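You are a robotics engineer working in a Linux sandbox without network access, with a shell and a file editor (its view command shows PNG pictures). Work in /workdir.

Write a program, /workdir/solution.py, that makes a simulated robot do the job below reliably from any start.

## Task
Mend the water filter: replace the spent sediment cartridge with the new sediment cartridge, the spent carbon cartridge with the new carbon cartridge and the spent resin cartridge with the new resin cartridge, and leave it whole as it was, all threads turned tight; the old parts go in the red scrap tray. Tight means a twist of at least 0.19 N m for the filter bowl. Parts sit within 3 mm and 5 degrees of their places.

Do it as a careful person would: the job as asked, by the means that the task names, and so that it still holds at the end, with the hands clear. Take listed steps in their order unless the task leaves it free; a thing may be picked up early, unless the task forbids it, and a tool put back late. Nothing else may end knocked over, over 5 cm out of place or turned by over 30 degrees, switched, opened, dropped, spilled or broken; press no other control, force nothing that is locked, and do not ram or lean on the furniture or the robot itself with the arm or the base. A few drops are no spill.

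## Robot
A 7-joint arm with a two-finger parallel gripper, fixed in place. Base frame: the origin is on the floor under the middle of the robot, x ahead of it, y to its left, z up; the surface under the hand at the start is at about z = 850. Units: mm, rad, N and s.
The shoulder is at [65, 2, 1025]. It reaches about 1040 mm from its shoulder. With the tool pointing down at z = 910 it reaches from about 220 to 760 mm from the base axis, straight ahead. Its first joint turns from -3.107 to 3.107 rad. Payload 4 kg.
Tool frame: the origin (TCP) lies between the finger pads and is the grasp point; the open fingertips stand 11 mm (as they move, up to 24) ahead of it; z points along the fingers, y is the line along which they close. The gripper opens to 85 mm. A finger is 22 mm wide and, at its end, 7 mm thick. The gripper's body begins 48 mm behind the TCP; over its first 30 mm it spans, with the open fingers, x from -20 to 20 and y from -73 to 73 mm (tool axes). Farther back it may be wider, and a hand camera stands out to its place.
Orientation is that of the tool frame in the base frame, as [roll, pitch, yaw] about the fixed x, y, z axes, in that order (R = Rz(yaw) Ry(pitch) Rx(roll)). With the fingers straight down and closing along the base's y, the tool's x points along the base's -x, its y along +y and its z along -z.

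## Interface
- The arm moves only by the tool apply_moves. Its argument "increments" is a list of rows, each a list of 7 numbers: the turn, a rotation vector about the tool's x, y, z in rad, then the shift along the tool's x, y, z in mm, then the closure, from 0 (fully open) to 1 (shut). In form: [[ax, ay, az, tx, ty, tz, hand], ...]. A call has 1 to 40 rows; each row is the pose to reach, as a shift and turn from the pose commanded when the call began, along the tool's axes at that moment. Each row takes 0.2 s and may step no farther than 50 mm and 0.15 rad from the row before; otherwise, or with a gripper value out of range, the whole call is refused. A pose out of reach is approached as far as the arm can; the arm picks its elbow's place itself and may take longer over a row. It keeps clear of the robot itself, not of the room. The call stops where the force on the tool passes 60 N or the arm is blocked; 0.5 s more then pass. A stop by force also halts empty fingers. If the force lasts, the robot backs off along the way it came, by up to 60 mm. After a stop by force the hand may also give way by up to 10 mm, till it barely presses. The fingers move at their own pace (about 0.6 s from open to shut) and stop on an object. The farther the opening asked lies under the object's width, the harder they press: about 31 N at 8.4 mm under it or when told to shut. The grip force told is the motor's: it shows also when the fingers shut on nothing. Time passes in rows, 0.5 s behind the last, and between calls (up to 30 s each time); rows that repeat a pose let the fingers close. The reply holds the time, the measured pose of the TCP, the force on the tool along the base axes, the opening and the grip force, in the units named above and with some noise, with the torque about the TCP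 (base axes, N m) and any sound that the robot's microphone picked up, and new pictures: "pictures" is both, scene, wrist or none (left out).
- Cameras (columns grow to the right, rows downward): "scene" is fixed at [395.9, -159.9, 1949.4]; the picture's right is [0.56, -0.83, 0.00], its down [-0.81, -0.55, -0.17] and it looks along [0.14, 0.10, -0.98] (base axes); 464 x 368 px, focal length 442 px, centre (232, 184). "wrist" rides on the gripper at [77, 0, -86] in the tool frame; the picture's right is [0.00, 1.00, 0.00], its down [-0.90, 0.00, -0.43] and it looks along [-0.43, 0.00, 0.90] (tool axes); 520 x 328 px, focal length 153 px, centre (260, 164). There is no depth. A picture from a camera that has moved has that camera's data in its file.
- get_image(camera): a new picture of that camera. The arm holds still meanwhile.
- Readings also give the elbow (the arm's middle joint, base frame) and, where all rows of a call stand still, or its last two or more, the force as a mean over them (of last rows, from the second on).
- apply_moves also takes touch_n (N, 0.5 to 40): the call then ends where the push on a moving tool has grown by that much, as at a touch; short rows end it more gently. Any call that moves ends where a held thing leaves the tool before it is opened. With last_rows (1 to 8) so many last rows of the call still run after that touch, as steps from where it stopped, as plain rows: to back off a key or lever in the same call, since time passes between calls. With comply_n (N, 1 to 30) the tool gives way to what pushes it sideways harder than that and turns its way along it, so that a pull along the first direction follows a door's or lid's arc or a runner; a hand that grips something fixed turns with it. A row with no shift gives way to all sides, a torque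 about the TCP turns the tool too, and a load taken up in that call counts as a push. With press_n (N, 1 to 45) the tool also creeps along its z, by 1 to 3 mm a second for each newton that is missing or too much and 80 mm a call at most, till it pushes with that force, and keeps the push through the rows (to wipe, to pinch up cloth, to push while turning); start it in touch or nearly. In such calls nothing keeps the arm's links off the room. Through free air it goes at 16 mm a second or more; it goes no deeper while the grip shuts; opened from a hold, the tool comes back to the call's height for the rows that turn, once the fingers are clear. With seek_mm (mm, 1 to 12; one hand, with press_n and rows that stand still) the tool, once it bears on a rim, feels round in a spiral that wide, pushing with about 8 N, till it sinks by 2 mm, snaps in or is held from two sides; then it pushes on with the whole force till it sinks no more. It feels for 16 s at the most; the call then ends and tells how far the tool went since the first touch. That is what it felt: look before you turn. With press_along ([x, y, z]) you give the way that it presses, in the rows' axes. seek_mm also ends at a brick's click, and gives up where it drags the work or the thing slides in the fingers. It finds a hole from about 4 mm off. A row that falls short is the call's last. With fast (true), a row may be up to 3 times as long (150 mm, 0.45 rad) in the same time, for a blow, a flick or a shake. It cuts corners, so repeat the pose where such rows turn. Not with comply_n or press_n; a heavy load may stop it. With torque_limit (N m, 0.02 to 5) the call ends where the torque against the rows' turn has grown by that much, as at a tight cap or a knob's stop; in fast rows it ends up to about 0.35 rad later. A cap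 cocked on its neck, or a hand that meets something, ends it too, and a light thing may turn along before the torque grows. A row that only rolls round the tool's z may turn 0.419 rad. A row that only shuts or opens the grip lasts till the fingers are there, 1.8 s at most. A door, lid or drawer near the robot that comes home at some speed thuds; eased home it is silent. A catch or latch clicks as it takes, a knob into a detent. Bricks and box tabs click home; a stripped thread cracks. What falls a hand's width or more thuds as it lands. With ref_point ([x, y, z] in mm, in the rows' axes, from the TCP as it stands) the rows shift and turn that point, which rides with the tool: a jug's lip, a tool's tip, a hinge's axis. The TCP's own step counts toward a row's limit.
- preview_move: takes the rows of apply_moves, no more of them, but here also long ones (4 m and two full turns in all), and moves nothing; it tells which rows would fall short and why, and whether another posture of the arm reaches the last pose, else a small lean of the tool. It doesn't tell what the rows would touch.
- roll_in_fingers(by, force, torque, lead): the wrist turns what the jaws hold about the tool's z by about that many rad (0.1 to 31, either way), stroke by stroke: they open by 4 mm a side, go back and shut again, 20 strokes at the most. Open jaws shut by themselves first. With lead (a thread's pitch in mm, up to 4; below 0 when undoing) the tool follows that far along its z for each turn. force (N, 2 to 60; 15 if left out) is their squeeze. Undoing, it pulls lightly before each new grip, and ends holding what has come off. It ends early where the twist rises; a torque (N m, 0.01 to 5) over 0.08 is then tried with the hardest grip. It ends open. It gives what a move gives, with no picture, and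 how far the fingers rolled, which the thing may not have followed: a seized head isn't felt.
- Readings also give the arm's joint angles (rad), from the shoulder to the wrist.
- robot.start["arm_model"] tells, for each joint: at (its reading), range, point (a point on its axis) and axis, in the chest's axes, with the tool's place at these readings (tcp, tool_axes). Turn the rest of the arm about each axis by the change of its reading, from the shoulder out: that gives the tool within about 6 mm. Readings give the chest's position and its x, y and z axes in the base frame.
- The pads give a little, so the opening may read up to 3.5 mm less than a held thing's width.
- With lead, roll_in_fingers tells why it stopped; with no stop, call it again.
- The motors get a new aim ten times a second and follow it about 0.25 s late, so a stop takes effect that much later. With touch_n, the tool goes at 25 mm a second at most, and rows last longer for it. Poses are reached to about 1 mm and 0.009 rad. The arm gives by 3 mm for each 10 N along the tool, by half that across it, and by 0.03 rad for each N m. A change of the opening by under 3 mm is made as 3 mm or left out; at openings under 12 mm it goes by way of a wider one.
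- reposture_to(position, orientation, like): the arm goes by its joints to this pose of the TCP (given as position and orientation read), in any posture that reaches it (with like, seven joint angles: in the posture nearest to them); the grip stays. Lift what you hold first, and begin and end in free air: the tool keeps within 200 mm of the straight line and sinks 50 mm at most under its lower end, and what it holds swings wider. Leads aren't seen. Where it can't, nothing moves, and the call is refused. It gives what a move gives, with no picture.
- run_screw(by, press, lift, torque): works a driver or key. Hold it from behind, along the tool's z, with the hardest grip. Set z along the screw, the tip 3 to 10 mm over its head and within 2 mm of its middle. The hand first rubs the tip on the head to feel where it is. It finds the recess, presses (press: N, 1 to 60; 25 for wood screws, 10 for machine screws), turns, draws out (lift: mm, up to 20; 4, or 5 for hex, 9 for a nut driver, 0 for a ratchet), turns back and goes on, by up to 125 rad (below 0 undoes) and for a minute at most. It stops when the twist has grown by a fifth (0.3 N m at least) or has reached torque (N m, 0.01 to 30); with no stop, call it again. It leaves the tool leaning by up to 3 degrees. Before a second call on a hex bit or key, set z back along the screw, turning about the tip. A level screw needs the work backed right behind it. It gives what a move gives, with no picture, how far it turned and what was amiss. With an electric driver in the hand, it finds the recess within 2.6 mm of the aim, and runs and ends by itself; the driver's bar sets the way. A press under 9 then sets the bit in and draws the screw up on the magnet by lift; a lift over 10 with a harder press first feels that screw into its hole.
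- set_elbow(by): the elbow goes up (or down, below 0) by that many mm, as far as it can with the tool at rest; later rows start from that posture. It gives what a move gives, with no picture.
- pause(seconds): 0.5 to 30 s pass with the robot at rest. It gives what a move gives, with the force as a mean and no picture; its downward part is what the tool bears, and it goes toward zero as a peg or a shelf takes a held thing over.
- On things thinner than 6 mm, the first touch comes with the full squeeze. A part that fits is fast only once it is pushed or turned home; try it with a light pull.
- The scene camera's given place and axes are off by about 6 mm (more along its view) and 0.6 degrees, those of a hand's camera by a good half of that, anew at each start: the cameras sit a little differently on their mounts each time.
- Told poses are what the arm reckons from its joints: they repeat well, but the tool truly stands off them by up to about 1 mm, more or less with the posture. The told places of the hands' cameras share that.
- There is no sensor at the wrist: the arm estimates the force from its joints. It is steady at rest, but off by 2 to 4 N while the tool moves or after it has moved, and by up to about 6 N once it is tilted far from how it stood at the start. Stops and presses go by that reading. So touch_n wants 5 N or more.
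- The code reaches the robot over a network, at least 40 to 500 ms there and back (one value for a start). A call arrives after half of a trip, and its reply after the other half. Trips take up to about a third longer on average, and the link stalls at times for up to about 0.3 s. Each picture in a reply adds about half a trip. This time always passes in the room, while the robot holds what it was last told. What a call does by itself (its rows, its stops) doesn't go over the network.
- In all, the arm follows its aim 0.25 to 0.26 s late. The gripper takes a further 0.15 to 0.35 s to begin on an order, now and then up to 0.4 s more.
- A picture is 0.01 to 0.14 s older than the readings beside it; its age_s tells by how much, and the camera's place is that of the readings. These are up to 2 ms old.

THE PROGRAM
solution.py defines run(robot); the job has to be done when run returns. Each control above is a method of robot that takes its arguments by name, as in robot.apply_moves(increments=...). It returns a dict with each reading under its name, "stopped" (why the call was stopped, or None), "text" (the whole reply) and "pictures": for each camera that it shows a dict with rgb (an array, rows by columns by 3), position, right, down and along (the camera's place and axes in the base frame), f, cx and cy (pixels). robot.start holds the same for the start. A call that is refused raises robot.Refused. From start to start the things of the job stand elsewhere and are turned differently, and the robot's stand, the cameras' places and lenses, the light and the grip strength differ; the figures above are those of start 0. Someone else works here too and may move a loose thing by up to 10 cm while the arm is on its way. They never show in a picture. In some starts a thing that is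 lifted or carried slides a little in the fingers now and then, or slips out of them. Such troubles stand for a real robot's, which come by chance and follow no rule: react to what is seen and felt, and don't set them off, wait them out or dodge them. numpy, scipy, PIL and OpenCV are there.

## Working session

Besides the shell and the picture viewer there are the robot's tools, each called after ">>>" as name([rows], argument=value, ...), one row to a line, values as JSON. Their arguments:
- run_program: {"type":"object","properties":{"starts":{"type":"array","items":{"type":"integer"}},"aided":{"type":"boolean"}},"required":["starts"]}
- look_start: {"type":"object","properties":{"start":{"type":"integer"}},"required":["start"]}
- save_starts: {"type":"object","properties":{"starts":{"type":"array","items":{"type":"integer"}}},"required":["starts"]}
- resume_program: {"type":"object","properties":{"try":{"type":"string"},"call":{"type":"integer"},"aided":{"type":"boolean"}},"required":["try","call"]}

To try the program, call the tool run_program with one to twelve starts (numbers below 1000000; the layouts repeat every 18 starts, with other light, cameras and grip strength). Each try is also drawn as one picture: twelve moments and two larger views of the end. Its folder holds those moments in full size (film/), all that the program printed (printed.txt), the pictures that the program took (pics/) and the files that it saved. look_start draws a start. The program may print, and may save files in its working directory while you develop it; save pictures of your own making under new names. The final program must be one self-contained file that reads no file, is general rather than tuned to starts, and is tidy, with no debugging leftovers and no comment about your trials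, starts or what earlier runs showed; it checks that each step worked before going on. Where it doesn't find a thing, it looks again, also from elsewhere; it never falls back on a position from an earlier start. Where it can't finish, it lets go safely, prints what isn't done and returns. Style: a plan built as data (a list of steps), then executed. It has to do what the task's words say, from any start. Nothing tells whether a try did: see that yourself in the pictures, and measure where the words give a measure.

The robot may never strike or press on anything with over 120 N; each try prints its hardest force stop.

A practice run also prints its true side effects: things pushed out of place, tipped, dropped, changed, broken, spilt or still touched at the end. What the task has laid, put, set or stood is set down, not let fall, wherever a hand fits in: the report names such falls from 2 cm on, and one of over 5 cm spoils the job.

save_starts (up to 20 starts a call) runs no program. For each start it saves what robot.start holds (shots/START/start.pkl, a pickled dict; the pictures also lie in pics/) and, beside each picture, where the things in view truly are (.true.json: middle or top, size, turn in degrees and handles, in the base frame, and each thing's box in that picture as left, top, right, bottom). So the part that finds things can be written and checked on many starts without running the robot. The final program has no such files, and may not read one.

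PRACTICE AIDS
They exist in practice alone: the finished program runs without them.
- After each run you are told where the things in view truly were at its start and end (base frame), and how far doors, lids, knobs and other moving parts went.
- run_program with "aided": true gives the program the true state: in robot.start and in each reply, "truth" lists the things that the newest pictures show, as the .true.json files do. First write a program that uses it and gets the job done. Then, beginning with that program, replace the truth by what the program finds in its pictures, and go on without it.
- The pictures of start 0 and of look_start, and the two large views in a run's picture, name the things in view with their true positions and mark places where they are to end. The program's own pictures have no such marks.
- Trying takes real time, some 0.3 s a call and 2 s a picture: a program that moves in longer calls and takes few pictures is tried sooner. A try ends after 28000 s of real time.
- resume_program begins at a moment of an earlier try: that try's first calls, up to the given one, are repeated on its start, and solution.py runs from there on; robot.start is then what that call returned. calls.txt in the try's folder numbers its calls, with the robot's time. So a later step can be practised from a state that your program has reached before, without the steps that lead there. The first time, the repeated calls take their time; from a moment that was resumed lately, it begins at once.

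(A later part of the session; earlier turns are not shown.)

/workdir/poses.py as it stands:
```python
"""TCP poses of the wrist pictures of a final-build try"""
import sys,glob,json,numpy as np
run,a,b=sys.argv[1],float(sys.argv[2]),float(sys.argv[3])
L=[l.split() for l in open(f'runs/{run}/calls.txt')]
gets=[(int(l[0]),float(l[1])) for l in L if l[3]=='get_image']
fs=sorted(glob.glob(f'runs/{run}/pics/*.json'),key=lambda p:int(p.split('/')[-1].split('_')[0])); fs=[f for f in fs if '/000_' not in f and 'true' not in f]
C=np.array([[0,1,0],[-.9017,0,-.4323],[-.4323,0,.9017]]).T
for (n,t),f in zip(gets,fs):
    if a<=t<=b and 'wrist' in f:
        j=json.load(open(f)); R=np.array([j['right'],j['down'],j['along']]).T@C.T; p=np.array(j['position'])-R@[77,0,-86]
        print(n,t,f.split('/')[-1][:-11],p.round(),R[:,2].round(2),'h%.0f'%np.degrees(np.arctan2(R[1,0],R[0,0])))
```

>>> run_program(starts=[200,201,202,203,204,205,206,207,208,209,210,211])

```text
start 200: the program ran to its end; ended at 1177 s after 537 calls; force stops 0; side effects: none; picture: runs/035_start200/film.png
truly, at the start (base frame, mm): water filter base middle [561.0, -98.0, 876.0], turned -70.0 degrees; new sediment cartridge middle [537.0, 139.0, 901.0], turned 17.0 degrees; new carbon cartridge middle [655.0, 129.0, 896.0], turned -112.0 degrees; new resin cartridge middle [506.0, 268.0, 901.0], turned -139.0 degrees; steady bar middle [561.0, -98.0, 995.0], turned -70.0 degrees; filter bowl middle [532.0, -21.0, 943.0], turned -70.0 degrees; filter bowl middle [561.0, -98.0, 943.0], turned -70.0 degrees; filter bowl middle [589.0, -175.0, 943.0], turned -70.0 degrees; spent sediment cartridge middle [532.0, -21.0, 932.0], turned -70.0 degrees; spent carbon cartridge middle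 [561.0, -98.0, 932.0], turned -70.0 degrees; spent resin cartridge middle [589.0, -175.0, 932.0], turned -70.0 degrees; red scrap tray top [577.0, -379.0, 854.0], turned -82.0 degrees; empty shampoo bottle middle [385.0, -240.0, 907.0], turned -93.0 degrees; toilet roll middle [285.0, -60.0, 900.0], turned -77.0 degrees; red scrap tray middle [577.0, -379.0, 865.0], turned -82.0 degrees; nail lamp start button middle [767.0, -151.0, 958.0], slid to -0.0 (shut 0.0, open 3.0)
truly, at the end (base frame, mm): water filter base middle [560.0, -97.0, 876.0], turned -69.0 degrees; new sediment cartridge middle [531.0, -21.0, 932.0], turned 90.0 degrees; new carbon cartridge middle [560.0, -98.0, 932.0], turned -90.0 degrees; new resin cartridge middle [589.0, -174.0, 932.0], turned 102.0 degrees; steady bar middle [561.0, -97.0, 995.0], turned -70.0 degrees; filter bowl middle [531.0, -21.0, 943.0], turned -47.0 degrees; filter bowl middle [560.0, -97.0, 943.0], turned -23.0 degrees; filter bowl middle [589.0, -174.0, 943.0], turned -24.0 degrees; spent sediment cartridge middle [545.0, -316.0, 900.0], turned -100.0 degrees; spent carbon cartridge middle [566.0, -449.0, 900.0], turned -77.0 degrees; spent resin cartridge middle [555.0, -386.0, 900.0], turned -89.0 degrees; red scrap tray top [577.0, -379.0, 854.0], turned -82.0 degrees; toilet roll middle [285.0, -60.0, 900.0], turned -77.0 degrees; empty shampoo bottle middle [385.0, -240.0, 907.0], turned -93.0 degrees; nail lamp start button middle [767.0, -151.0, 958.0], slid to -0.0 (shut 0.0, open 3.0); guest soap middle [285.0, 140.0, 862.0], turned -88.0 degrees
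truly, parts that move: nail lamp start button slides from 0 (shut) to 3 (open) mm: -0 at the start, -0 to -0 on the way, -0 at the end; uv sanitizer lid turns from 0 (shut) to 105 (open) degrees: -0 at the start, -0 to -0 on the way, -0 at the end; battery tester button slides from 0 (shut) to 3 (open) mm: -0 at the start, -0 to -0 on the way, -0 at the end; uv sanitizer start button slides from 0 (shut) to 3 (open) mm: -0 at the start, -0 to -0 on the way, -0 at the end; saturday lid of the weekly pill box turns from 0 (shut) to 120 (open) degrees: -0 at the start, -0 to -0 on the way, -0 at the end; friday lid of the weekly pill box turns from 0 (shut) to 120 (open) degrees: -0 at the start, -0 to -0 on the way, -0 at the end
The filter is mended.

start 201: the program ran to its end; ended at 1048 s after 544 calls; force stops 0; side effects: none; picture: runs/035_start201/film.png
truly, at the start (base frame, mm): water filter base middle [587.0, -41.0, 876.0], turned -63.0 degrees; new sediment cartridge middle [688.0, 230.0, 896.0], turned 49.0 degrees; new carbon cartridge middle [668.0, 302.0, 896.0], turned -34.0 degrees; new resin cartridge middle [488.0, 231.0, 896.0], turned 86.0 degrees; steady bar middle [587.0, -41.0, 995.0], turned -63.0 degrees; filter bowl middle [549.0, 32.0, 943.0], turned -63.0 degrees; filter bowl middle [587.0, -41.0, 943.0], turned -63.0 degrees; filter bowl middle [625.0, -114.0, 943.0], turned -63.0 degrees; spent sediment cartridge middle [549.0, 32.0, 932.0], turned -63.0 degrees; spent carbon cartridge middle [587.0, -41.0, 932.0], turned -63.0 degrees; spent resin cartridge middle [625.0, -114.0, 932.0], turned -63.0 degrees; red scrap tray top [621.0, -314.0, 854.0], turned -102.0 degrees; guest soap middle [285.0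, 240.0, 862.0], turned -88.0 degrees; amber shade middle [345.0, 360.0, 857.0], turned -89.0 degrees; toilet roll middle [285.0, 40.0, 900.0], turned -77.0 degrees; saturday lid of the weekly pill box middle [482.0, 485.0, 874.0], turned to -0.0 degrees (shut 0.0, open 120.0)
truly, at the end (base frame, mm): water filter base middle [587.0, -41.0, 876.0], turned -63.0 degrees; new sediment cartridge middle [550.0, 32.0, 932.0], turned -58.0 degrees; new carbon cartridge middle [588.0, -41.0, 932.0], turned -42.0 degrees; new resin cartridge middle [625.0, -113.0, 932.0], turned 69.0 degrees; steady bar middle [587.0, -40.0, 995.0], turned -63.0 degrees; filter bowl middle [549.0, 32.0, 943.0], turned -15.0 degrees; filter bowl middle [587.0, -41.0, 943.0], turned -16.0 degrees; filter bowl middle [625.0, -113.0, 943.0], turned -16.0 degrees; spent sediment cartridge middle [614.0, -240.0, 900.0], turned -136.0 degrees; spent carbon cartridge middle [610.0, -375.0, 900.0], turned -114.0 degrees; spent resin cartridge middle [601.0, -306.0, 900.0], turned -84.0 degrees; red scrap tray top [621.0, -314.0, 854.0], turned -102.0 degrees; empty shampoo bottle middle [385.0, -140.0, 907.0], turned -93.0 degrees; toilet roll middle [285.0, 40.0, 900.0], turned -77.0 degrees; nail lamp start button middle [767.0, -51.0, 958.0], slid to -0.0 (shut 0.0, open 3.0); nail lamp middle [800.0, -15.0, 903.0], turned -90.0 degrees
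truly, parts that move: saturday lid of the weekly pill box turns from 0 (shut) to 120 (open) degrees: -0 at the start, -0 to -0 on the way, -0 at the end; nail lamp start button slides from 0 (shut) to 3 (open) mm: -0 at the start, -0 to -0 on the way, -0 at the end; uv sanitizer lid turns from 0 (shut) to 105 (open) degrees: -0 at the start, -0 to -0 on the way, -0 at the end; uv sanitizer start button slides from 0 (shut) to 3 (open) mm: -0 at the start, -0 to -0 on the way, -0 at the end; battery tester button slides from 0 (shut) to 3 (open) mm: -0 at the start, -0 to -0 on the way, -0 at the end; ultrasonic cleaner lid turns from 0 (shut) to 105 (open) degrees: -0 at the start, -0 to -0 on the way, -0 at the end
The filter is mended.

start 202: the program ran to its end; ended at 1203 s after 546 calls; force stops 0; side effects: none; picture: runs/035_start202/film.png
truly, at the start (base frame, mm): water filter base middle [510.0, -49.0, 876.0], turned -97.0 degrees; new sediment cartridge middle [644.0, 116.0, 896.0], turned -58.0 degrees; new carbon cartridge middle [671.0, 239.0, 896.0], turned -172.0 degrees; new resin cartridge middle [556.0, 285.0, 901.0], turned -133.0 degrees; steady bar middle [510.0, -49.0, 995.0], turned -97.0 degrees; filter bowl middle [520.0, 32.0, 943.0], turned -97.0 degrees; filter bowl middle [510.0, -49.0, 943.0], turned -97.0 degrees; filter bowl middle [500.0, -130.0, 943.0], turned -97.0 degrees; spent sediment cartridge middle [520.0, 32.0, 932.0], turned -97.0 degrees; spent carbon cartridge middle [510.0, -49.0, 932.0], turned -97.0 degrees; spent resin cartridge middle [500.0, -130.0, 932.0], turned -97.0 degrees; red scrap tray top [515.0, -366.0, 854.0], turned -93.0 degrees; toilet roll middle [285.0, -10.0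, 900.0], turned -77.0 degrees; guest soap middle [285.0, 190.0, 862.0], turned -88.0 degrees; amber shade middle [345.0, 310.0, 857.0], turned -89.0 degrees; new cartridge tray middle [536.0, 243.0, 854.0], turned -91.0 degrees
truly, at the end (base frame, mm): water filter base middle [510.0, -49.0, 876.0], turned -99.0 degrees; new sediment cartridge middle [522.0, 32.0, 932.0], turned 2.0 degrees; steady bar middle [509.0, -49.0, 995.0], turned -99.0 degrees; filter bowl middle [522.0, 32.0, 943.0], turned -75.0 degrees; filter bowl middle [510.0, -49.0, 943.0], turned -100.0 degrees; filter bowl middle [497.0, -130.0, 943.0], turned -98.0 degrees; spent sediment cartridge middle [494.0, -298.0, 900.0], turned -136.0 degrees; spent carbon cartridge middle [539.0, -300.0, 900.0], turned -123.0 degrees; spent resin cartridge middle [492.0, -363.0, 900.0], turned -143.0 degrees; red scrap tray top [515.0, -366.0, 854.0], turned -93.0 degrees; empty shampoo bottle middle [385.0, -190.0, 907.0], turned -93.0 degrees; toilet roll middle [285.0, -10.0, 900.0], turned -77.0 degrees; nail lamp start button middle [767.0, -101.0, 958.0], slid to -0.0 (shut 0.0, open 3.0); guest soap middle [285.0, 190.0, 862.0], turned -88.0 degrees; new cartridge tray middle [536.0, 243.0, 854.0], turned -91.0 degrees; nail lamp middle [800.0, -65.0, 903.0], turned -90.0 degrees
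truly, parts that move: nail lamp start button slides from 0 (shut) to 3 (open) mm: -0 at the start, -0 to -0 on the way, -0 at the end; battery tester button slides from 0 (shut) to 3 (open) mm: -0 at the start, -0 to -0 on the way, -0 at the end; uv sanitizer lid turns from 0 (shut) to 105 (open) degrees: -0 at the start, -0 to -0 on the way, -0 at the end; uv sanitizer start button slides from 0 (shut) to 3 (open) mm: -0 at the start, -0 to -0 on the way, -0 at the end; saturday lid of the weekly pill box turns from 0 (shut) to 120 (open) degrees: -0 at the start, -0 to -0 on the way, -0 at the end; friday lid of the weekly pill box turns from 0 (shut) to 120 (open) degrees: -0 at the start, -0 to -0 on the way, -0 at the end
The filter is mended.

start 203: the program ran to its end; ended at 1173 s after 537 calls; force stops 0; side effects: none; picture: runs/035_start203/film.png
truly, at the start (base frame, mm): water filter base middle [636.0, -47.0, 876.0], turned -100.0 degrees; new sediment cartridge middle [664.0, 179.0, 896.0], turned 104.0 degrees; new carbon cartridge middle [496.0, 164.0, 901.0], turned -96.0 degrees; new resin cartridge middle [656.0, 321.0, 896.0], turned 143.0 degrees; steady bar middle [636.0, -47.0, 995.0], turned -100.0 degrees; filter bowl middle [650.0, 34.0, 943.0], turned -100.0 degrees; filter bowl middle [636.0, -47.0, 943.0], turned -100.0 degrees; filter bowl middle [621.0, -127.0, 943.0], turned -100.0 degrees; spent sediment cartridge middle [650.0, 34.0, 932.0], turned -100.0 degrees; spent carbon cartridge middle [636.0, -47.0, 932.0], turned -100.0 degrees; spent resin cartridge middle [621.0, -127.0, 932.0], turned -100.0 degrees; red scrap tray top [590.0, -356.0, 854.0], turned -67.0 degrees; toilet roll middle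 [285.0, -10.0, 900.0], turned -77.0 degrees; empty shampoo bottle middle [385.0, -190.0, 907.0], turned -93.0 degrees; guest soap middle [285.0, 190.0, 862.0], turned -88.0 degrees; new cartridge tray middle [505.0, 242.0, 854.0], turned -96.0 degrees
truly, at the end (base frame, mm): water filter base middle [635.0, -47.0, 876.0], turned -100.0 degrees; new sediment cartridge middle [650.0, 34.0, 932.0], turned 160.0 degrees; new carbon cartridge middle [635.0, -47.0, 932.0], turned -149.0 degrees; new resin cartridge middle [620.0, -127.0, 932.0], turned 106.0 degrees; steady bar middle [635.0, -47.0, 995.0], turned -101.0 degrees; filter bowl middle [650.0, 34.0, 943.0], turned -53.0 degrees; filter bowl middle [635.0, -47.0, 943.0], turned -55.0 degrees; filter bowl middle [620.0, -128.0, 943.0], turned -54.0 degrees; spent sediment cartridge middle [543.0, -304.0, 900.0], turned -135.0 degrees; spent carbon cartridge middle [615.0, -415.0, 900.0], turned -135.0 degrees; spent resin cartridge middle [583.0, -286.0, 900.0], turned -91.0 degrees; red scrap tray top [590.0, -356.0, 854.0], turned -67.0 degrees; empty shampoo bottle middle [385.0, -190.0, 907.0], turned -93.0 degrees; toilet roll middle [285.0, -10.0, 900.0], turned -77.0 degrees; nail lamp start button middle [767.0, -101.0, 958.0], slid to -0.0 (shut 0.0, open 3.0); guest soap middle [285.0, 190.0, 862.0], turned -88.0 degrees
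truly, parts that move: nail lamp start button slides from 0 (shut) to 3 (open) mm: -0 at the start, -0 to -0 on the way, -0 at the end; uv sanitizer lid turns from 0 (shut) to 105 (open) degrees: -0 at the start, -0 to -0 on the way, -0 at the end; battery tester button slides from 0 (shut) to 3 (open) mm: -0 at the start, -0 to -0 on the way, -0 at the end; uv sanitizer start button slides from 0 (shut) to 3 (open) mm: -0 at the start, -0 to -0 on the way, -0 at the end; toothbrush button slides from 0 (shut) to 3 (open) mm: -0 at the start, -0 to -0 on the way, -0 at the end
The filter is mended.

start 204: the program ran to its end; ended at 1056 s after 542 calls; force stops 0; side effects: none; picture: runs/035_start204/film.png
truly, at the start (base frame, mm): water filter base middle [579.0, -7.0, 876.0], turned -61.0 degrees; new sediment cartridge middle [645.0, 330.0, 896.0], turned -49.0 degrees; new carbon cartridge middle [667.0, 217.0, 896.0], turned 163.0 degrees; new resin cartridge middle [502.0, 219.0, 901.0], turned -111.0 degrees; steady bar middle [579.0, -7.0, 995.0], turned -61.0 degrees; filter bowl middle [540.0, 65.0, 943.0], turned -61.0 degrees; filter bowl middle [579.0, -7.0, 943.0], turned -61.0 degrees; filter bowl middle [619.0, -79.0, 943.0], turned -61.0 degrees; spent sediment cartridge middle [540.0, 65.0, 932.0], turned -61.0 degrees; spent carbon cartridge middle [579.0, -7.0, 932.0], turned -61.0 degrees; spent resin cartridge middle [619.0, -79.0, 932.0], turned -61.0 degrees; red scrap tray top [637.0, -315.0, 854.0], turned -89.0 degrees; empty shampoo bottle middle [385.0, -140.0, 907.0], turned -93.0 degrees; toilet roll middle [285.0, 40.0, 900.0], turned -77.0 degrees
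truly, at the end (base frame, mm): water filter base middle [578.0, -7.0, 876.0], turned -62.0 degrees; new sediment cartridge middle [540.0, 66.0, 932.0], turned -71.0 degrees; new carbon cartridge middle [578.0, -7.0, 932.0], turned 27.0 degrees; new resin cartridge middle [617.0, -80.0, 932.0], turned 145.0 degrees; steady bar middle [578.0, -8.0, 995.0], turned -62.0 degrees; filter bowl middle [540.0, 65.0, 943.0], turned -12.0 degrees; filter bowl middle [578.0, -7.0, 943.0], turned -15.0 degrees; filter bowl middle [617.0, -80.0, 943.0], turned -14.0 degrees; spent sediment cartridge middle [616.0, -247.0, 900.0], turned -162.0 degrees; spent carbon cartridge middle [620.0, -383.0, 900.0], turned 19.0 degrees; spent resin cartridge middle [616.0, -315.0, 900.0], turned -152.0 degrees; red scrap tray top [637.0, -315.0, 854.0], turned -89.0 degrees; empty shampoo bottle middle [385.0, -140.0, 907.0], turned -93.0 degrees; toilet roll middle [285.0, 40.0, 900.0], turned -77.0 degrees; nail lamp start button middle [767.0, -51.0, 958.0], slid to -0.0 (shut 0.0, open 3.0); new cartridge tray middle [519.0, 276.0, 854.0], turned -105.0 degrees
truly, parts that move: nail lamp start button slides from 0 (shut) to 3 (open) mm: -0 at the start, -0 to -0 on the way, -0 at the end; uv sanitizer lid turns from 0 (shut) to 105 (open) degrees: -0 at the start, -0 to -0 on the way, -0 at the end; uv sanitizer start button slides from 0 (shut) to 3 (open) mm: -0 at the start, -0 to -0 on the way, -0 at the end; battery tester button slides from 0 (shut) to 3 (open) mm: -0 at the start, -0 to -0 on the way, -0 at the end; toothbrush button slides from 0 (shut) to 3 (open) mm: -0 at the start, -0 to -0 on the way, -0 at the end; saturday lid of the weekly pill box turns from 0 (shut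) to 120 (open) degrees: -0 at the start, -0 to -0 on the way, -0 at the end
The filter is mended.

start 205: the program ran to its end; ended at 1227 s after 557 calls; force stops 0; side effects: none; picture: runs/035_start205/film.png
truly, at the start (base frame, mm): water filter base middle [613.0, -162.0, 876.0], turned -90.0 degrees; new sediment cartridge middle [676.0, 60.0, 896.0], turned 15.0 degrees; new carbon cartridge middle [502.0, 1.0, 896.0], turned -163.0 degrees; new resin cartridge middle [486.0, 159.0, 896.0], turned 151.0 degrees; steady bar middle [613.0, -162.0, 995.0], turned -90.0 degrees; filter bowl middle [613.0, -80.0, 943.0], turned -90.0 degrees; filter bowl middle [613.0, -162.0, 943.0], turned -90.0 degrees; filter bowl middle [613.0, -244.0, 943.0], turned -90.0 degrees; spent sediment cartridge middle [613.0, -80.0, 932.0], turned -90.0 degrees; spent carbon cartridge middle [613.0, -162.0, 932.0], turned -90.0 degrees; spent resin cartridge middle [613.0, -244.0, 932.0], turned -90.0 degrees; red scrap tray top [513.0, -428.0, 854.0], turned -86.0 degrees; toilet roll middle [285.0, -110.0, 900.0], turned -77.0 degrees; empty shampoo bottle middle [385.0, -290.0, 907.0], turned -93.0 degrees; guest soap middle [285.0, 90.0, 862.0], turned -88.0 degrees
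truly, at the end (base frame, mm): water filter base middle [613.0, -162.0, 876.0], turned -90.0 degrees; new sediment cartridge middle [613.0, -80.0, 932.0], turned 24.0 degrees; new carbon cartridge middle [613.0, -162.0, 932.0], turned 111.0 degrees; new resin cartridge middle [613.0, -244.0, 932.0], turned 106.0 degrees; steady bar middle [613.0, -162.0, 995.0], turned -89.0 degrees; filter bowl middle [613.0, -80.0, 943.0], turned -67.0 degrees; filter bowl middle [613.0, -162.0, 943.0], turned -44.0 degrees; filter bowl middle [613.0, -244.0, 943.0], turned -87.0 degrees; spent sediment cartridge middle [485.0, -364.0, 900.0], turned -122.0 degrees; spent carbon cartridge middle [494.0, -493.0, 900.0], turned -146.0 degrees; spent resin cartridge middle [528.0, -360.0, 900.0], turned -104.0 degrees; red scrap tray top [513.0, -428.0, 854.0], turned -86.0 degrees; toilet roll middle [285.0, -110.0, 900.0], turned -77.0 degrees; empty shampoo bottle middle [385.0, -290.0, 907.0], turned -93.0 degrees; nail lamp start button middle [767.0, -201.0, 958.0], slid to -0.0 (shut 0.0, open 3.0); guest soap middle [285.0, 90.0, 862.0], turned -88.0 degrees
truly, parts that move: nail lamp start button slides from 0 (shut) to 3 (open) mm: -0 at the start, -0 to -0 on the way, -0 at the end; uv sanitizer lid turns from 0 (shut) to 105 (open) degrees: -0 at the start, -0 to -0 on the way, -0 at the end; uv sanitizer start button slides from 0 (shut) to 3 (open) mm: -0 at the start, -0 to -0 on the way, -0 at the end; battery tester button slides from 0 (shut) to 3 (open) mm: -0 at the start, -0 to -0 on the way, -0 at the end; saturday lid of the weekly pill box turns from 0 (shut) to 120 (open) degrees: -0 at the start, -0 to -0 on the way, -0 at the end; friday lid of the weekly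 pill box turns from 0 (shut) to 120 (open) degrees: -0 at the start, -0 to -0 on the way, -0 at the end
The filter is mended.

start 206: the program ran to its end; ended at 1165 s after 544 calls; force stops 0; side effects: none; picture: runs/035_start206/film.png
truly, at the start (base frame, mm): water filter base middle [566.0, -97.0, 876.0], turned -106.0 degrees; new sediment cartridge middle [548.0, 317.0, 901.0], turned -36.0 degrees; new carbon cartridge middle [686.0, 150.0, 896.0], turned 27.0 degrees; new resin cartridge middle [494.0, 123.0, 896.0], turned 74.0 degrees; steady bar middle [566.0, -97.0, 995.0], turned -106.0 degrees; filter bowl middle [589.0, -19.0, 943.0], turned -106.0 degrees; filter bowl middle [566.0, -97.0, 943.0], turned -106.0 degrees; filter bowl middle [543.0, -176.0, 943.0], turned -106.0 degrees; spent sediment cartridge middle [589.0, -19.0, 932.0], turned -106.0 degrees; spent carbon cartridge middle [566.0, -97.0, 932.0], turned -106.0 degrees; spent resin cartridge middle [543.0, -176.0, 932.0], turned -106.0 degrees; red scrap tray top [605.0, -365.0, 854.0], turned -95.0 degrees; empty shampoo bottle middle [385.0, -190.0, 907.0], turned -93.0 degrees; toilet roll middle [285.0, -10.0, 900.0], turned -77.0 degrees
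truly, at the end (base frame, mm): water filter base middle [565.0, -97.0, 876.0], turned -107.0 degrees; new sediment cartridge middle [588.0, -19.0, 932.0], turned -117.0 degrees; new carbon cartridge middle [564.0, -97.0, 932.0], turned -135.0 degrees; new resin cartridge middle [541.0, -175.0, 932.0], turned 37.0 degrees; steady bar middle [565.0, -97.0, 995.0], turned -107.0 degrees; filter bowl middle [589.0, -19.0, 943.0], turned -14.0 degrees; filter bowl middle [565.0, -97.0, 943.0], turned -34.0 degrees; filter bowl middle [541.0, -176.0, 943.0], turned -60.0 degrees; spent sediment cartridge middle [587.0, -298.0, 900.0], turned -133.0 degrees; spent carbon cartridge middle [581.0, -362.0, 900.0], turned -130.0 degrees; spent resin cartridge middle [631.0, -302.0, 900.0], turned -137.0 degrees; empty shampoo bottle middle [385.0, -190.0, 907.0], turned -93.0 degrees; toilet roll middle [285.0, -10.0, 900.0], turned -77.0 degrees; nail lamp start button middle [767.0, -101.0, 958.0], slid to -0.0 (shut 0.0, open 3.0); nail lamp middle [800.0, -65.0, 903.0], turned -90.0 degrees; guest soap middle [285.0, 190.0, 862.0], turned -88.0 degrees
truly, parts that move: nail lamp start button slides from 0 (shut) to 3 (open) mm: -0 at the start, -0 to -0 on the way, -0 at the end; uv sanitizer lid turns from 0 (shut) to 105 (open) degrees: -0 at the start, -0 to -0 on the way, -0 at the end; uv sanitizer start button slides from 0 (shut) to 3 (open) mm: -0 at the start, -0 to -0 on the way, -0 at the end; saturday lid of the weekly pill box turns from 0 (shut) to 120 (open) degrees: -0 at the start, -0 to -0 on the way, -0 at the end; friday lid of the weekly pill box turns from 0 (shut) to 120 (open) degrees: -0 at the start, -0 to -0 on the way, -0 at the end; battery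 tester button slides from 0 (shut) to 3 (open) mm: -0 at the start, -0 to -0 on the way, -0 at the end
The filter is mended.

start 207: the program ran to its end; ended at 1041 s after 540 calls; force stops 0; side effects: none; picture: runs/035_start207/film.png
truly, at the start (base frame, mm): water filter base middle [532.0, 49.0, 876.0], turned -105.0 degrees; new sediment cartridge middle [664.0, 292.0, 896.0], turned -152.0 degrees; new carbon cartridge middle [665.0, 424.0, 896.0], turned 0.0 degrees; new resin cartridge middle [540.0, 342.0, 901.0], turned -44.0 degrees; steady bar middle [532.0, 49.0, 995.0], turned -105.0 degrees; filter bowl middle [553.0, 128.0, 943.0], turned -105.0 degrees; filter bowl middle [532.0, 49.0, 943.0], turned -105.0 degrees; filter bowl middle [511.0, -31.0, 943.0], turned -105.0 degrees; spent sediment cartridge middle [553.0, 128.0, 932.0], turned -105.0 degrees; spent carbon cartridge middle [532.0, 49.0, 932.0], turned -105.0 degrees; spent resin cartridge middle [511.0, -31.0, 932.0], turned -105.0 degrees; red scrap tray top [626.0, -234.0, 854.0], turned -100.0 degrees; empty shampoo bottle middle [385.0, -90.0, 907.0], turned -93.0 degrees; gold ring middle [542.0, -425.0, 857.0], turned 90.0 degrees; red scrap tray middle [626.0, -234.0, 865.0], turned -100.0 degrees; jewelry tray middle [570.0, -500.0, 858.0], turned -90.0 degrees
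truly, at the end (base frame, mm): water filter base middle [531.0, 49.0, 876.0], turned -104.0 degrees; steady bar middle [531.0, 49.0, 995.0], turned -104.0 degrees; filter bowl middle [551.0, 128.0, 943.0], turned -59.0 degrees; filter bowl middle [531.0, 49.0, 943.0], turned -57.0 degrees; filter bowl middle [511.0, -31.0, 943.0], turned -57.0 degrees; spent sediment cartridge middle [617.0, -165.0, 900.0], turned -136.0 degrees; spent carbon cartridge middle [596.0, -295.0, 900.0], turned -140.0 degrees; spent resin cartridge middle [606.0, -231.0, 900.0], turned -123.0 degrees; empty shampoo bottle middle [385.0, -90.0, 907.0], turned -93.0 degrees; toilet roll middle [285.0, 90.0, 900.0], turned -77.0 degrees; nail lamp start button middle [767.0, -1.0, 958.0], slid to -0.0 (shut 0.0, open 3.0); guest soap middle [285.0, 290.0, 862.0], turned -88.0 degrees; nail lamp middle [800.0, 35.0, 903.0], turned -90.0 degrees
truly, parts that move: nail lamp start button slides from 0 (shut) to 3 (open) mm: -0 at the start, -0 to -0 on the way, -0 at the end; uv sanitizer start button slides from 0 (shut) to 3 (open) mm: -0 at the start, -0 to -0 on the way, -0 at the end; uv sanitizer lid turns from 0 (shut) to 105 (open) degrees: -0 at the start, -0 to -0 on the way, -0 at the end; battery tester button slides from 0 (shut) to 3 (open) mm: -0 at the start, -0 to -0 on the way, -0 at the end; toothbrush button slides from 0 (shut) to 3 (open) mm: -0 at the start, -0 to -0 on the way, -0 at the end; saturday lid of the weekly pill box turns from 0 (shut) to 120 (open) degrees: -0 at the start, -0 to -0 on the way, -0 at the end; friday lid of the weekly pill box turns from 0 (shut) to 120 (open) degrees: -0 at the start, -0 to -0 on the way, -0 at the end
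The filter is mended.

start 208: the program ran to its end; ended at 1118 s after 546 calls; force stops 0; side effects: none; picture: runs/035_start208/film.png
truly, at the start (base frame, mm): water filter base middle [282.0, -533.0, 876.0], turned -94.0 degrees; new sediment cartridge middle [606.0, -343.0, 896.0], turned 60.0 degrees; new carbon cartridge middle [482.0, -469.0, 896.0], turned -91.0 degrees; new resin cartridge middle [465.0, -238.0, 896.0], turned 33.0 degrees; steady bar middle [282.0, -533.0, 995.0], turned -94.0 degrees; filter bowl middle [288.0, -451.0, 943.0], turned -94.0 degrees; filter bowl middle [282.0, -533.0, 943.0], turned -94.0 degrees; filter bowl middle [276.0, -614.0, 943.0], turned -94.0 degrees; spent sediment cartridge middle [288.0, -451.0, 932.0], turned -94.0 degrees; spent carbon cartridge middle [282.0, -533.0, 932.0], turned -94.0 degrees; spent resin cartridge middle [276.0, -614.0, 932.0], turned -94.0 degrees; red scrap tray top [130.0, -773.0, 854.0], turned -131.0 degrees; new cartridge tray middle [502.0, -304.0, 854.0], turned -135.0 degrees; amber shade middle [392.0, -96.0, 857.0], turned -134.0 degrees; guest soap middle [265.0, -138.0, 862.0], turned -133.0 degrees; saturday lid of the weekly pill box middle [577.0, -104.0, 874.0], turned to -0.0 degrees (shut 0.0, open 120.0)
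truly, at the end (base frame, mm): water filter base middle [281.0, -532.0, 876.0], turned -94.0 degrees; new sediment cartridge middle [286.0, -450.0, 932.0], turned 52.0 degrees; new carbon cartridge middle [280.0, -532.0, 932.0], turned -105.0 degrees; new resin cartridge middle [274.0, -613.0, 932.0], turned 15.0 degrees; steady bar middle [281.0, -532.0, 995.0], turned -94.0 degrees; filter bowl middle [286.0, -450.0, 943.0], turned -51.0 degrees; filter bowl middle [281.0, -532.0, 943.0], turned -52.0 degrees; filter bowl middle [275.0, -614.0, 943.0], turned -49.0 degrees; spent sediment cartridge middle [159.0, -708.0, 900.0], turned -136.0 degrees; spent carbon cartridge middle [72.0, -806.0, 900.0], turned -116.0 degrees; spent resin cartridge middle [113.0, -759.0, 900.0], turned -131.0 degrees; toilet roll middle [124.0, -279.0, 900.0], turned -122.0 degrees; empty shampoo bottle middle [67.0, -477.0, 907.0], turned -138.0 degrees; guest soap middle [265.0, -138.0, 862.0], turned -133.0 degrees; nail lamp start button middle [400.0, -685.0, 958.0], slid to -0.0 (shut 0.0, open 3.0); new cartridge tray middle [502.0, -304.0, 854.0], turned -135.0 degrees
truly, parts that move: saturday lid of the weekly pill box turns from 0 (shut) to 120 (open) degrees: -0 at the start, -0 to -0 on the way, -0 at the end; nail lamp start button slides from 0 (shut) to 3 (open) mm: -0 at the start, -0 to -0 on the way, -0 at the end; uv sanitizer lid turns from 0 (shut) to 105 (open) degrees: -0 at the start, -0 to -0 on the way, -0 at the end; uv sanitizer start button slides from 0 (shut) to 3 (open) mm: -0 at the start, -0 to -0 on the way, -0 at the end; battery tester button slides from 0 (shut) to 3 (open) mm: -0 at the start, -0 to -0 on the way, -0 at the end; toothbrush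 button slides from 0 (shut) to 3 (open) mm: -0 at the start, -0 to -0 on the way, -0 at the end; friday lid of the weekly pill box turns from 0 (shut) to 120 (open) degrees: -0 at the start, -0 to -0 on the way, -0 at the end
The filter is mended.

start 209: the program ran to its end; ended at 1160 s after 559 calls; force stops 0; side effects: none; picture: runs/035_start209/film.png
truly, at the start (base frame, mm): water filter base middle [537.0, -77.0, 876.0], turned -66.0 degrees; new sediment cartridge middle [671.0, 159.0, 896.0], turned -121.0 degrees; new carbon cartridge middle [594.0, 194.0, 901.0], turned -55.0 degrees; new resin cartridge middle [489.0, 109.0, 896.0], turned 75.0 degrees; steady bar middle [537.0, -77.0, 995.0], turned -66.0 degrees; filter bowl middle [504.0, -2.0, 943.0], turned -66.0 degrees; filter bowl middle [537.0, -77.0, 943.0], turned -66.0 degrees; filter bowl middle [571.0, -151.0, 943.0], turned -66.0 degrees; spent sediment cartridge middle [504.0, -2.0, 932.0], turned -66.0 degrees; spent carbon cartridge middle [537.0, -77.0, 932.0], turned -66.0 degrees; spent resin cartridge middle [571.0, -151.0, 932.0], turned -66.0 degrees; red scrap tray top [625.0, -358.0, 854.0], turned -90.0 degrees; empty shampoo bottle middle [385.0, -190.0, 907.0], turned -93.0 degrees; toilet roll middle [285.0, -10.0, 900.0], turned -77.0 degrees; red scrap tray middle [625.0, -358.0, 865.0], turned -90.0 degrees; nail lamp start button middle [767.0, -101.0, 958.0], slid to -0.0 (shut 0.0, open 3.0)
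truly, at the end (base frame, mm): water filter base middle [537.0, -77.0, 876.0], turned -66.0 degrees; new sediment cartridge middle [504.0, -2.0, 932.0], turned -114.0 degrees; new carbon cartridge middle [537.0, -76.0, 932.0], turned -131.0 degrees; new resin cartridge middle [570.0, -151.0, 932.0], turned 21.0 degrees; steady bar middle [537.0, -77.0, 995.0], turned -66.0 degrees; filter bowl middle [504.0, -2.0, 943.0], turned -20.0 degrees; filter bowl middle [537.0, -77.0, 943.0], turned -22.0 degrees; filter bowl middle [570.0, -152.0, 943.0], turned -20.0 degrees; spent sediment cartridge middle [605.0, -289.0, 900.0], turned -93.0 degrees; spent carbon cartridge middle [625.0, -422.0, 900.0], turned -70.0 degrees; spent resin cartridge middle [607.0, -357.0, 900.0], turned -83.0 degrees; red scrap tray top [625.0, -358.0, 854.0], turned -90.0 degrees; empty shampoo bottle middle [385.0, -190.0, 907.0], turned -93.0 degrees; toilet roll middle [285.0, -10.0, 900.0], turned -77.0 degrees; nail lamp start button middle [767.0, -101.0, 958.0], slid to -0.0 (shut 0.0, open 3.0); guest soap middle [285.0, 190.0, 862.0], turned -88.0 degrees
truly, parts that move: nail lamp start button slides from 0 (shut) to 3 (open) mm: -0 at the start, -0 to -0 on the way, -0 at the end; saturday lid of the weekly pill box turns from 0 (shut) to 120 (open) degrees: -0 at the start, -0 to -0 on the way, -0 at the end; uv sanitizer lid turns from 0 (shut) to 105 (open) degrees: -0 at the start, -0 to -0 on the way, -0 at the end; uv sanitizer start button slides from 0 (shut) to 3 (open) mm: -0 at the start, -0 to -0 on the way, -0 at the end; battery tester button slides from 0 (shut) to 3 (open) mm: -0 at the start, -0 to -0 on the way, -0 at the end
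put the steady bar back: the steady bar is not where it was
The filter is mended.

start 210: the program ran to its end; ended at 1247 s after 653 calls; force stops 0; side effects: none; picture: runs/035_start210/film.png
truly, at the start (base frame, mm): water filter base middle [682.0, -50.0, 876.0], turned -130.0 degrees; new sediment cartridge middle [593.0, 203.0, 896.0], turned -36.0 degrees; new carbon cartridge middle [587.0, 323.0, 896.0], turned 63.0 degrees; new resin cartridge middle [765.0, 188.0, 896.0], turned 22.0 degrees; steady bar middle [682.0, -50.0, 995.0], turned -130.0 degrees; filter bowl middle [736.0, 13.0, 943.0], turned -130.0 degrees; filter bowl middle [682.0, -50.0, 943.0], turned -130.0 degrees; filter bowl middle [629.0, -112.0, 943.0], turned -130.0 degrees; spent sediment cartridge middle [736.0, 13.0, 932.0], turned -130.0 degrees; spent carbon cartridge middle [682.0, -50.0, 932.0], turned -130.0 degrees; spent resin cartridge middle [629.0, -112.0, 932.0], turned -130.0 degrees; red scrap tray top [675.0, -316.0, 854.0], turned -99.0 degrees; empty shampoo bottle middle [485.0, -140.0, 907.0], turned -93.0 degrees; toilet roll middle [385.0, 40.0, 900.0], turned -77.0 degrees; red scrap tray middle [675.0, -316.0, 865.0], turned -99.0 degrees
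truly, at the end (base frame, mm): water filter base middle [687.0, -55.0, 876.0], turned -134.0 degrees; new sediment cartridge middle [744.0, 4.0, 932.0], turned -56.0 degrees; new carbon cartridge middle [686.0, -55.0, 932.0], turned 99.0 degrees; new resin cartridge middle [629.0, -114.0, 932.0], turned -4.0 degrees; steady bar middle [686.0, -55.0, 995.0], turned -134.0 degrees; filter bowl middle [744.0, 4.0, 943.0], turned -74.0 degrees; filter bowl middle [687.0, -55.0, 943.0], turned -85.0 degrees; filter bowl middle [630.0, -114.0, 943.0], turned -89.0 degrees; spent sediment cartridge middle [687.0, -257.0, 873.0], turned 81.0 degrees; spent carbon cartridge middle [651.0, -312.0, 900.0], turned -156.0 degrees; spent resin cartridge middle [643.0, -378.0, 900.0], turned 158.0 degrees; red scrap tray top [675.0, -316.0, 854.0], turned -99.0 degrees; empty shampoo bottle middle [485.0, -140.0, 907.0], turned -93.0 degrees; toilet roll middle [385.0, 40.0, 900.0], turned -77.0 degrees; guest soap middle [385.0, 240.0, 862.0], turned -88.0 degrees
truly, parts that move: nail lamp start button slides from 0 (shut) to 3 (open) mm: -0 at the start, -0 to -0 on the way, -0 at the end; uv sanitizer start button slides from 0 (shut) to 3 (open) mm: -0 at the start, -0 to -0 on the way, -0 at the end; saturday lid of the weekly pill box turns from 0 (shut) to 120 (open) degrees: -0 at the start, -0 to -0 on the way, -0 at the end; battery tester button slides from 0 (shut) to 3 (open) mm: -0 at the start, -0 to -0 on the way, -0 at the end; uv sanitizer lid turns from 0 (shut) to 105 (open) degrees: -0 at the start, -0 to -0 on the way, -0 at the end; friday lid of the weekly pill box turns from 0 (shut) to 120 (open) degrees: -0 at the start, -0 to -0 on the way, -0 at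 the end
put the spent sediment cartridge in the scrap tray: the spent sediment cartridge is not where it was
seat the new carbon cartridge: it slipped out of the fingers
The filter is mended.

start 211: the program ran to its end; ended at 1094 s after 538 calls; force stops 0; side effects: none; picture: runs/035_start211/film.png
truly, at the start (base frame, mm): water filter base middle [508.0, -51.0, 876.0], turned -87.0 degrees; new sediment cartridge middle [665.0, 228.0, 896.0], turned -23.0 degrees; new carbon cartridge middle [585.0, 361.0, 901.0], turned -176.0 degrees; new resin cartridge middle [488.0, 328.0, 896.0], turned -69.0 degrees; steady bar middle [508.0, -51.0, 995.0], turned -87.0 degrees; filter bowl middle [504.0, 31.0, 943.0], turned -87.0 degrees; filter bowl middle [508.0, -51.0, 943.0], turned -87.0 degrees; filter bowl middle [513.0, -133.0, 943.0], turned -87.0 degrees; spent sediment cartridge middle [504.0, 31.0, 932.0], turned -87.0 degrees; spent carbon cartridge middle [508.0, -51.0, 932.0], turned -87.0 degrees; spent resin cartridge middle [513.0, -133.0, 932.0], turned -87.0 degrees; red scrap tray top [621.0, -310.0, 854.0], turned -91.0 degrees; guest soap middle [285.0, 240.0, 862.0], turned -88.0 degrees; toilet roll middle [285.0, 40.0, 900.0], turned -77.0 degrees; amber shade middle [345.0, 360.0, 857.0], turned -89.0 degrees; new cartridge tray middle [570.0, 290.0, 854.0], turned -90.0 degrees
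truly, at the end (base frame, mm): water filter base middle [504.0, -52.0, 876.0], turned -90.0 degrees; steady bar middle [505.0, -52.0, 995.0], turned -91.0 degrees; filter bowl middle [505.0, 30.0, 943.0], turned -45.0 degrees; filter bowl middle [504.0, -52.0, 943.0], turned -45.0 degrees; filter bowl middle [504.0, -134.0, 943.0], turned -45.0 degrees; spent sediment cartridge middle [598.0, -245.0, 900.0], turned -115.0 degrees; spent carbon cartridge middle [618.0, -378.0, 900.0], turned -71.0 degrees; spent resin cartridge middle [642.0, -246.0, 900.0], turned -95.0 degrees; red scrap tray top [621.0, -310.0, 854.0], turned -91.0 degrees; empty shampoo bottle middle [385.0, -140.0, 907.0], turned -93.0 degrees; toilet roll middle [285.0, 40.0, 900.0], turned -77.0 degrees; nail lamp start button middle [767.0, -51.0, 958.0], slid to -0.0 (shut 0.0, open 3.0); nail lamp middle [800.0, -15.0, 903.0], turned -90.0 degrees; red scrap tray middle [621.0, -310.0, 865.0], turned -91.0 degrees
truly, parts that move: nail lamp start button slides from 0 (shut) to 3 (open) mm: -0 at the start, -0 to -0 on the way, -0 at the end; uv sanitizer lid turns from 0 (shut) to 105 (open) degrees: -0 at the start, -0 to -0 on the way, -0 at the end; uv sanitizer start button slides from 0 (shut) to 3 (open) mm: -0 at the start, -0 to -0 on the way, -0 at the end; battery tester button slides from 0 (shut) to 3 (open) mm: -0 at the start, -0 to -0 on the way, -0 at the end; toothbrush button slides from 0 (shut) to 3 (open) mm: -0 at the start, -0 to -0 on the way, -0 at the end; saturday lid of the weekly pill box turns from 0 (shut) to 120 (open) degrees: -0 at the start, -0 to -0 on the way, -0 at the end; friday lid of the weekly pill box turns from 0 (shut) to 120 (open) degrees: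 -0 at the start, -0 to -0 on the way, -0 at the end
The filter is mended.
```

```bash
cd /workdir && cp solution.py final_035.py && rm -rf src_035 && cp -r src src_035 && cmp solution.py runs/035_start210/solution.py && echo same-as-run && cat > chk.py <<'E'
import sys,glob
from PIL import Image
runs=sys.argv[1:]
W=Image.new('RGB',(1560,492*len(runs)))
for r,run in enumerate(runs):
    sc=sorted(int(f.split('/')[-1].split('_')[0]) for f in glob.glob(f'runs/{run}/pics/*_scene.png'))
    wr=sorted(int(f.split('/')[-1].split('_')[0]) for f in glob.glob(f'runs/{run}/pics/*_wrist.png'))
    before=[n for n in wr if n<sc[-2]][-2:]
    for c,n in enumerate(before):
        W.paste(Image.open(f'runs/{run}/pics/{n:03d}_wrist.png').convert('RGB').resize((780,492),Image.LANCZOS),(780*c,492*r))
W.save('v/chk.png')
E
python3 chk.py 035_start202 035_start207 035_start211
```

```text
same-as-run
```

View /workdir/runs/035_start210/film.png

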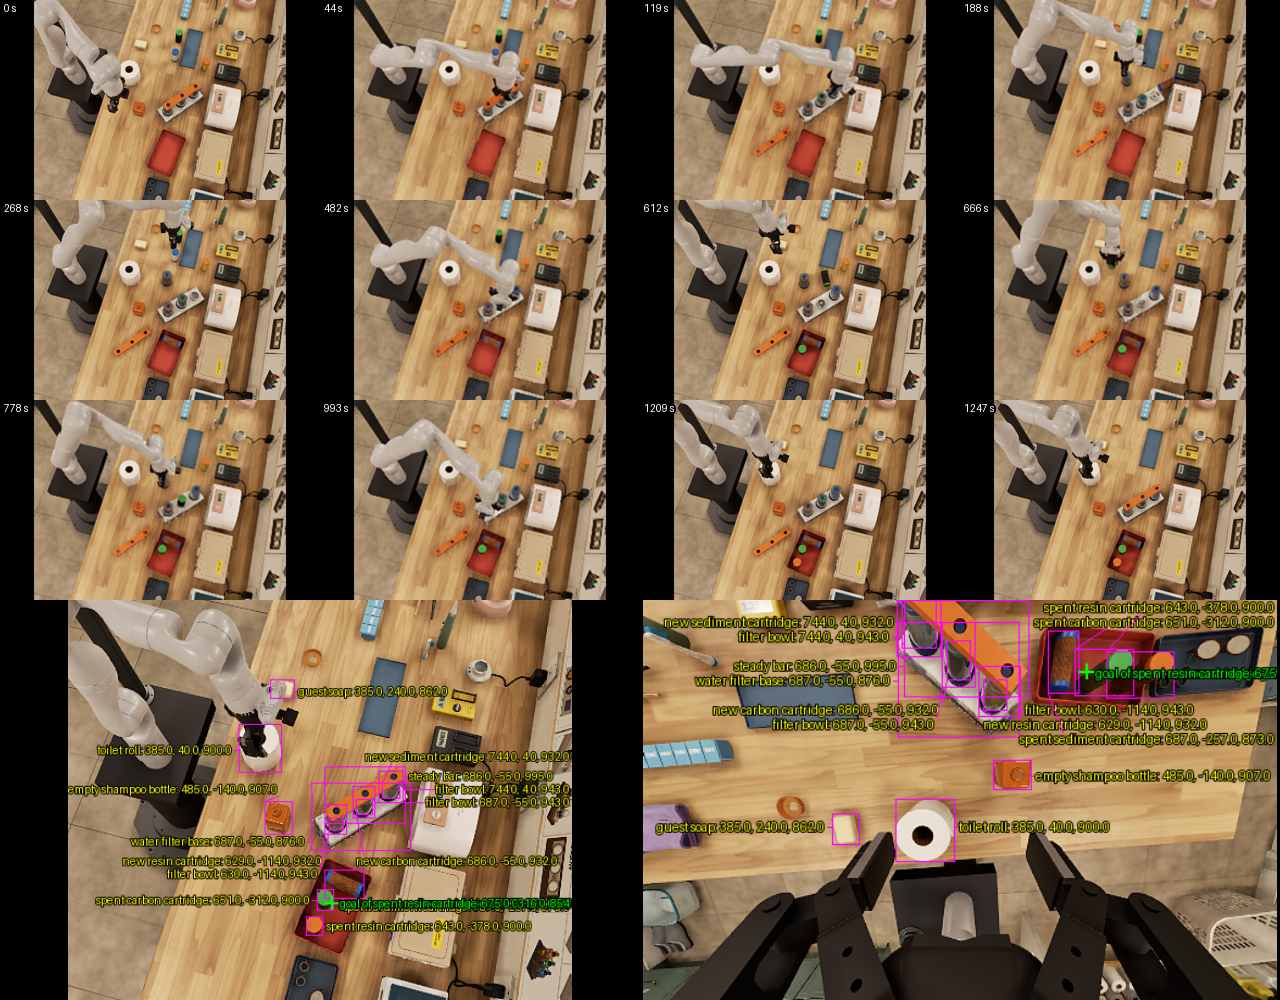

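```bash
cd /workdir && python3 poses.py 035_start210 85 200 | cut -c1-100
```

```text
95 171.0 117 [ 733.    5. 1005.] [-0.   -0.02 -1.  ] h30
99 176.6 121 [ 571.   60. 1106.] [-0.02 -0.   -1.  ] h6
102 179.7 125 [571.  59. 963.] [-0.02 -0.01 -1.  ] h7
105 184.0 128 [571.  59. 944.] [-0.02 -0.   -1.  ] h6
106 184.1 129 [571.  59. 944.] [-0.02 -0.   -1.  ] h6
109 187.8 133 [ 570.   59. 1035.] [-0.02 -0.   -1.  ] h6
111 190.8 135 [ 416. -185. 1179.] [ 0.23 -0.12 -0.97] h-27
114 195.9 138 [ 736.   14. 1062.] [ 0.15  0.   -0.99] h1
117 199.7 141 [ 658.  -48. 1079.] [ 0.01  0.   -1.  ] h-4
```

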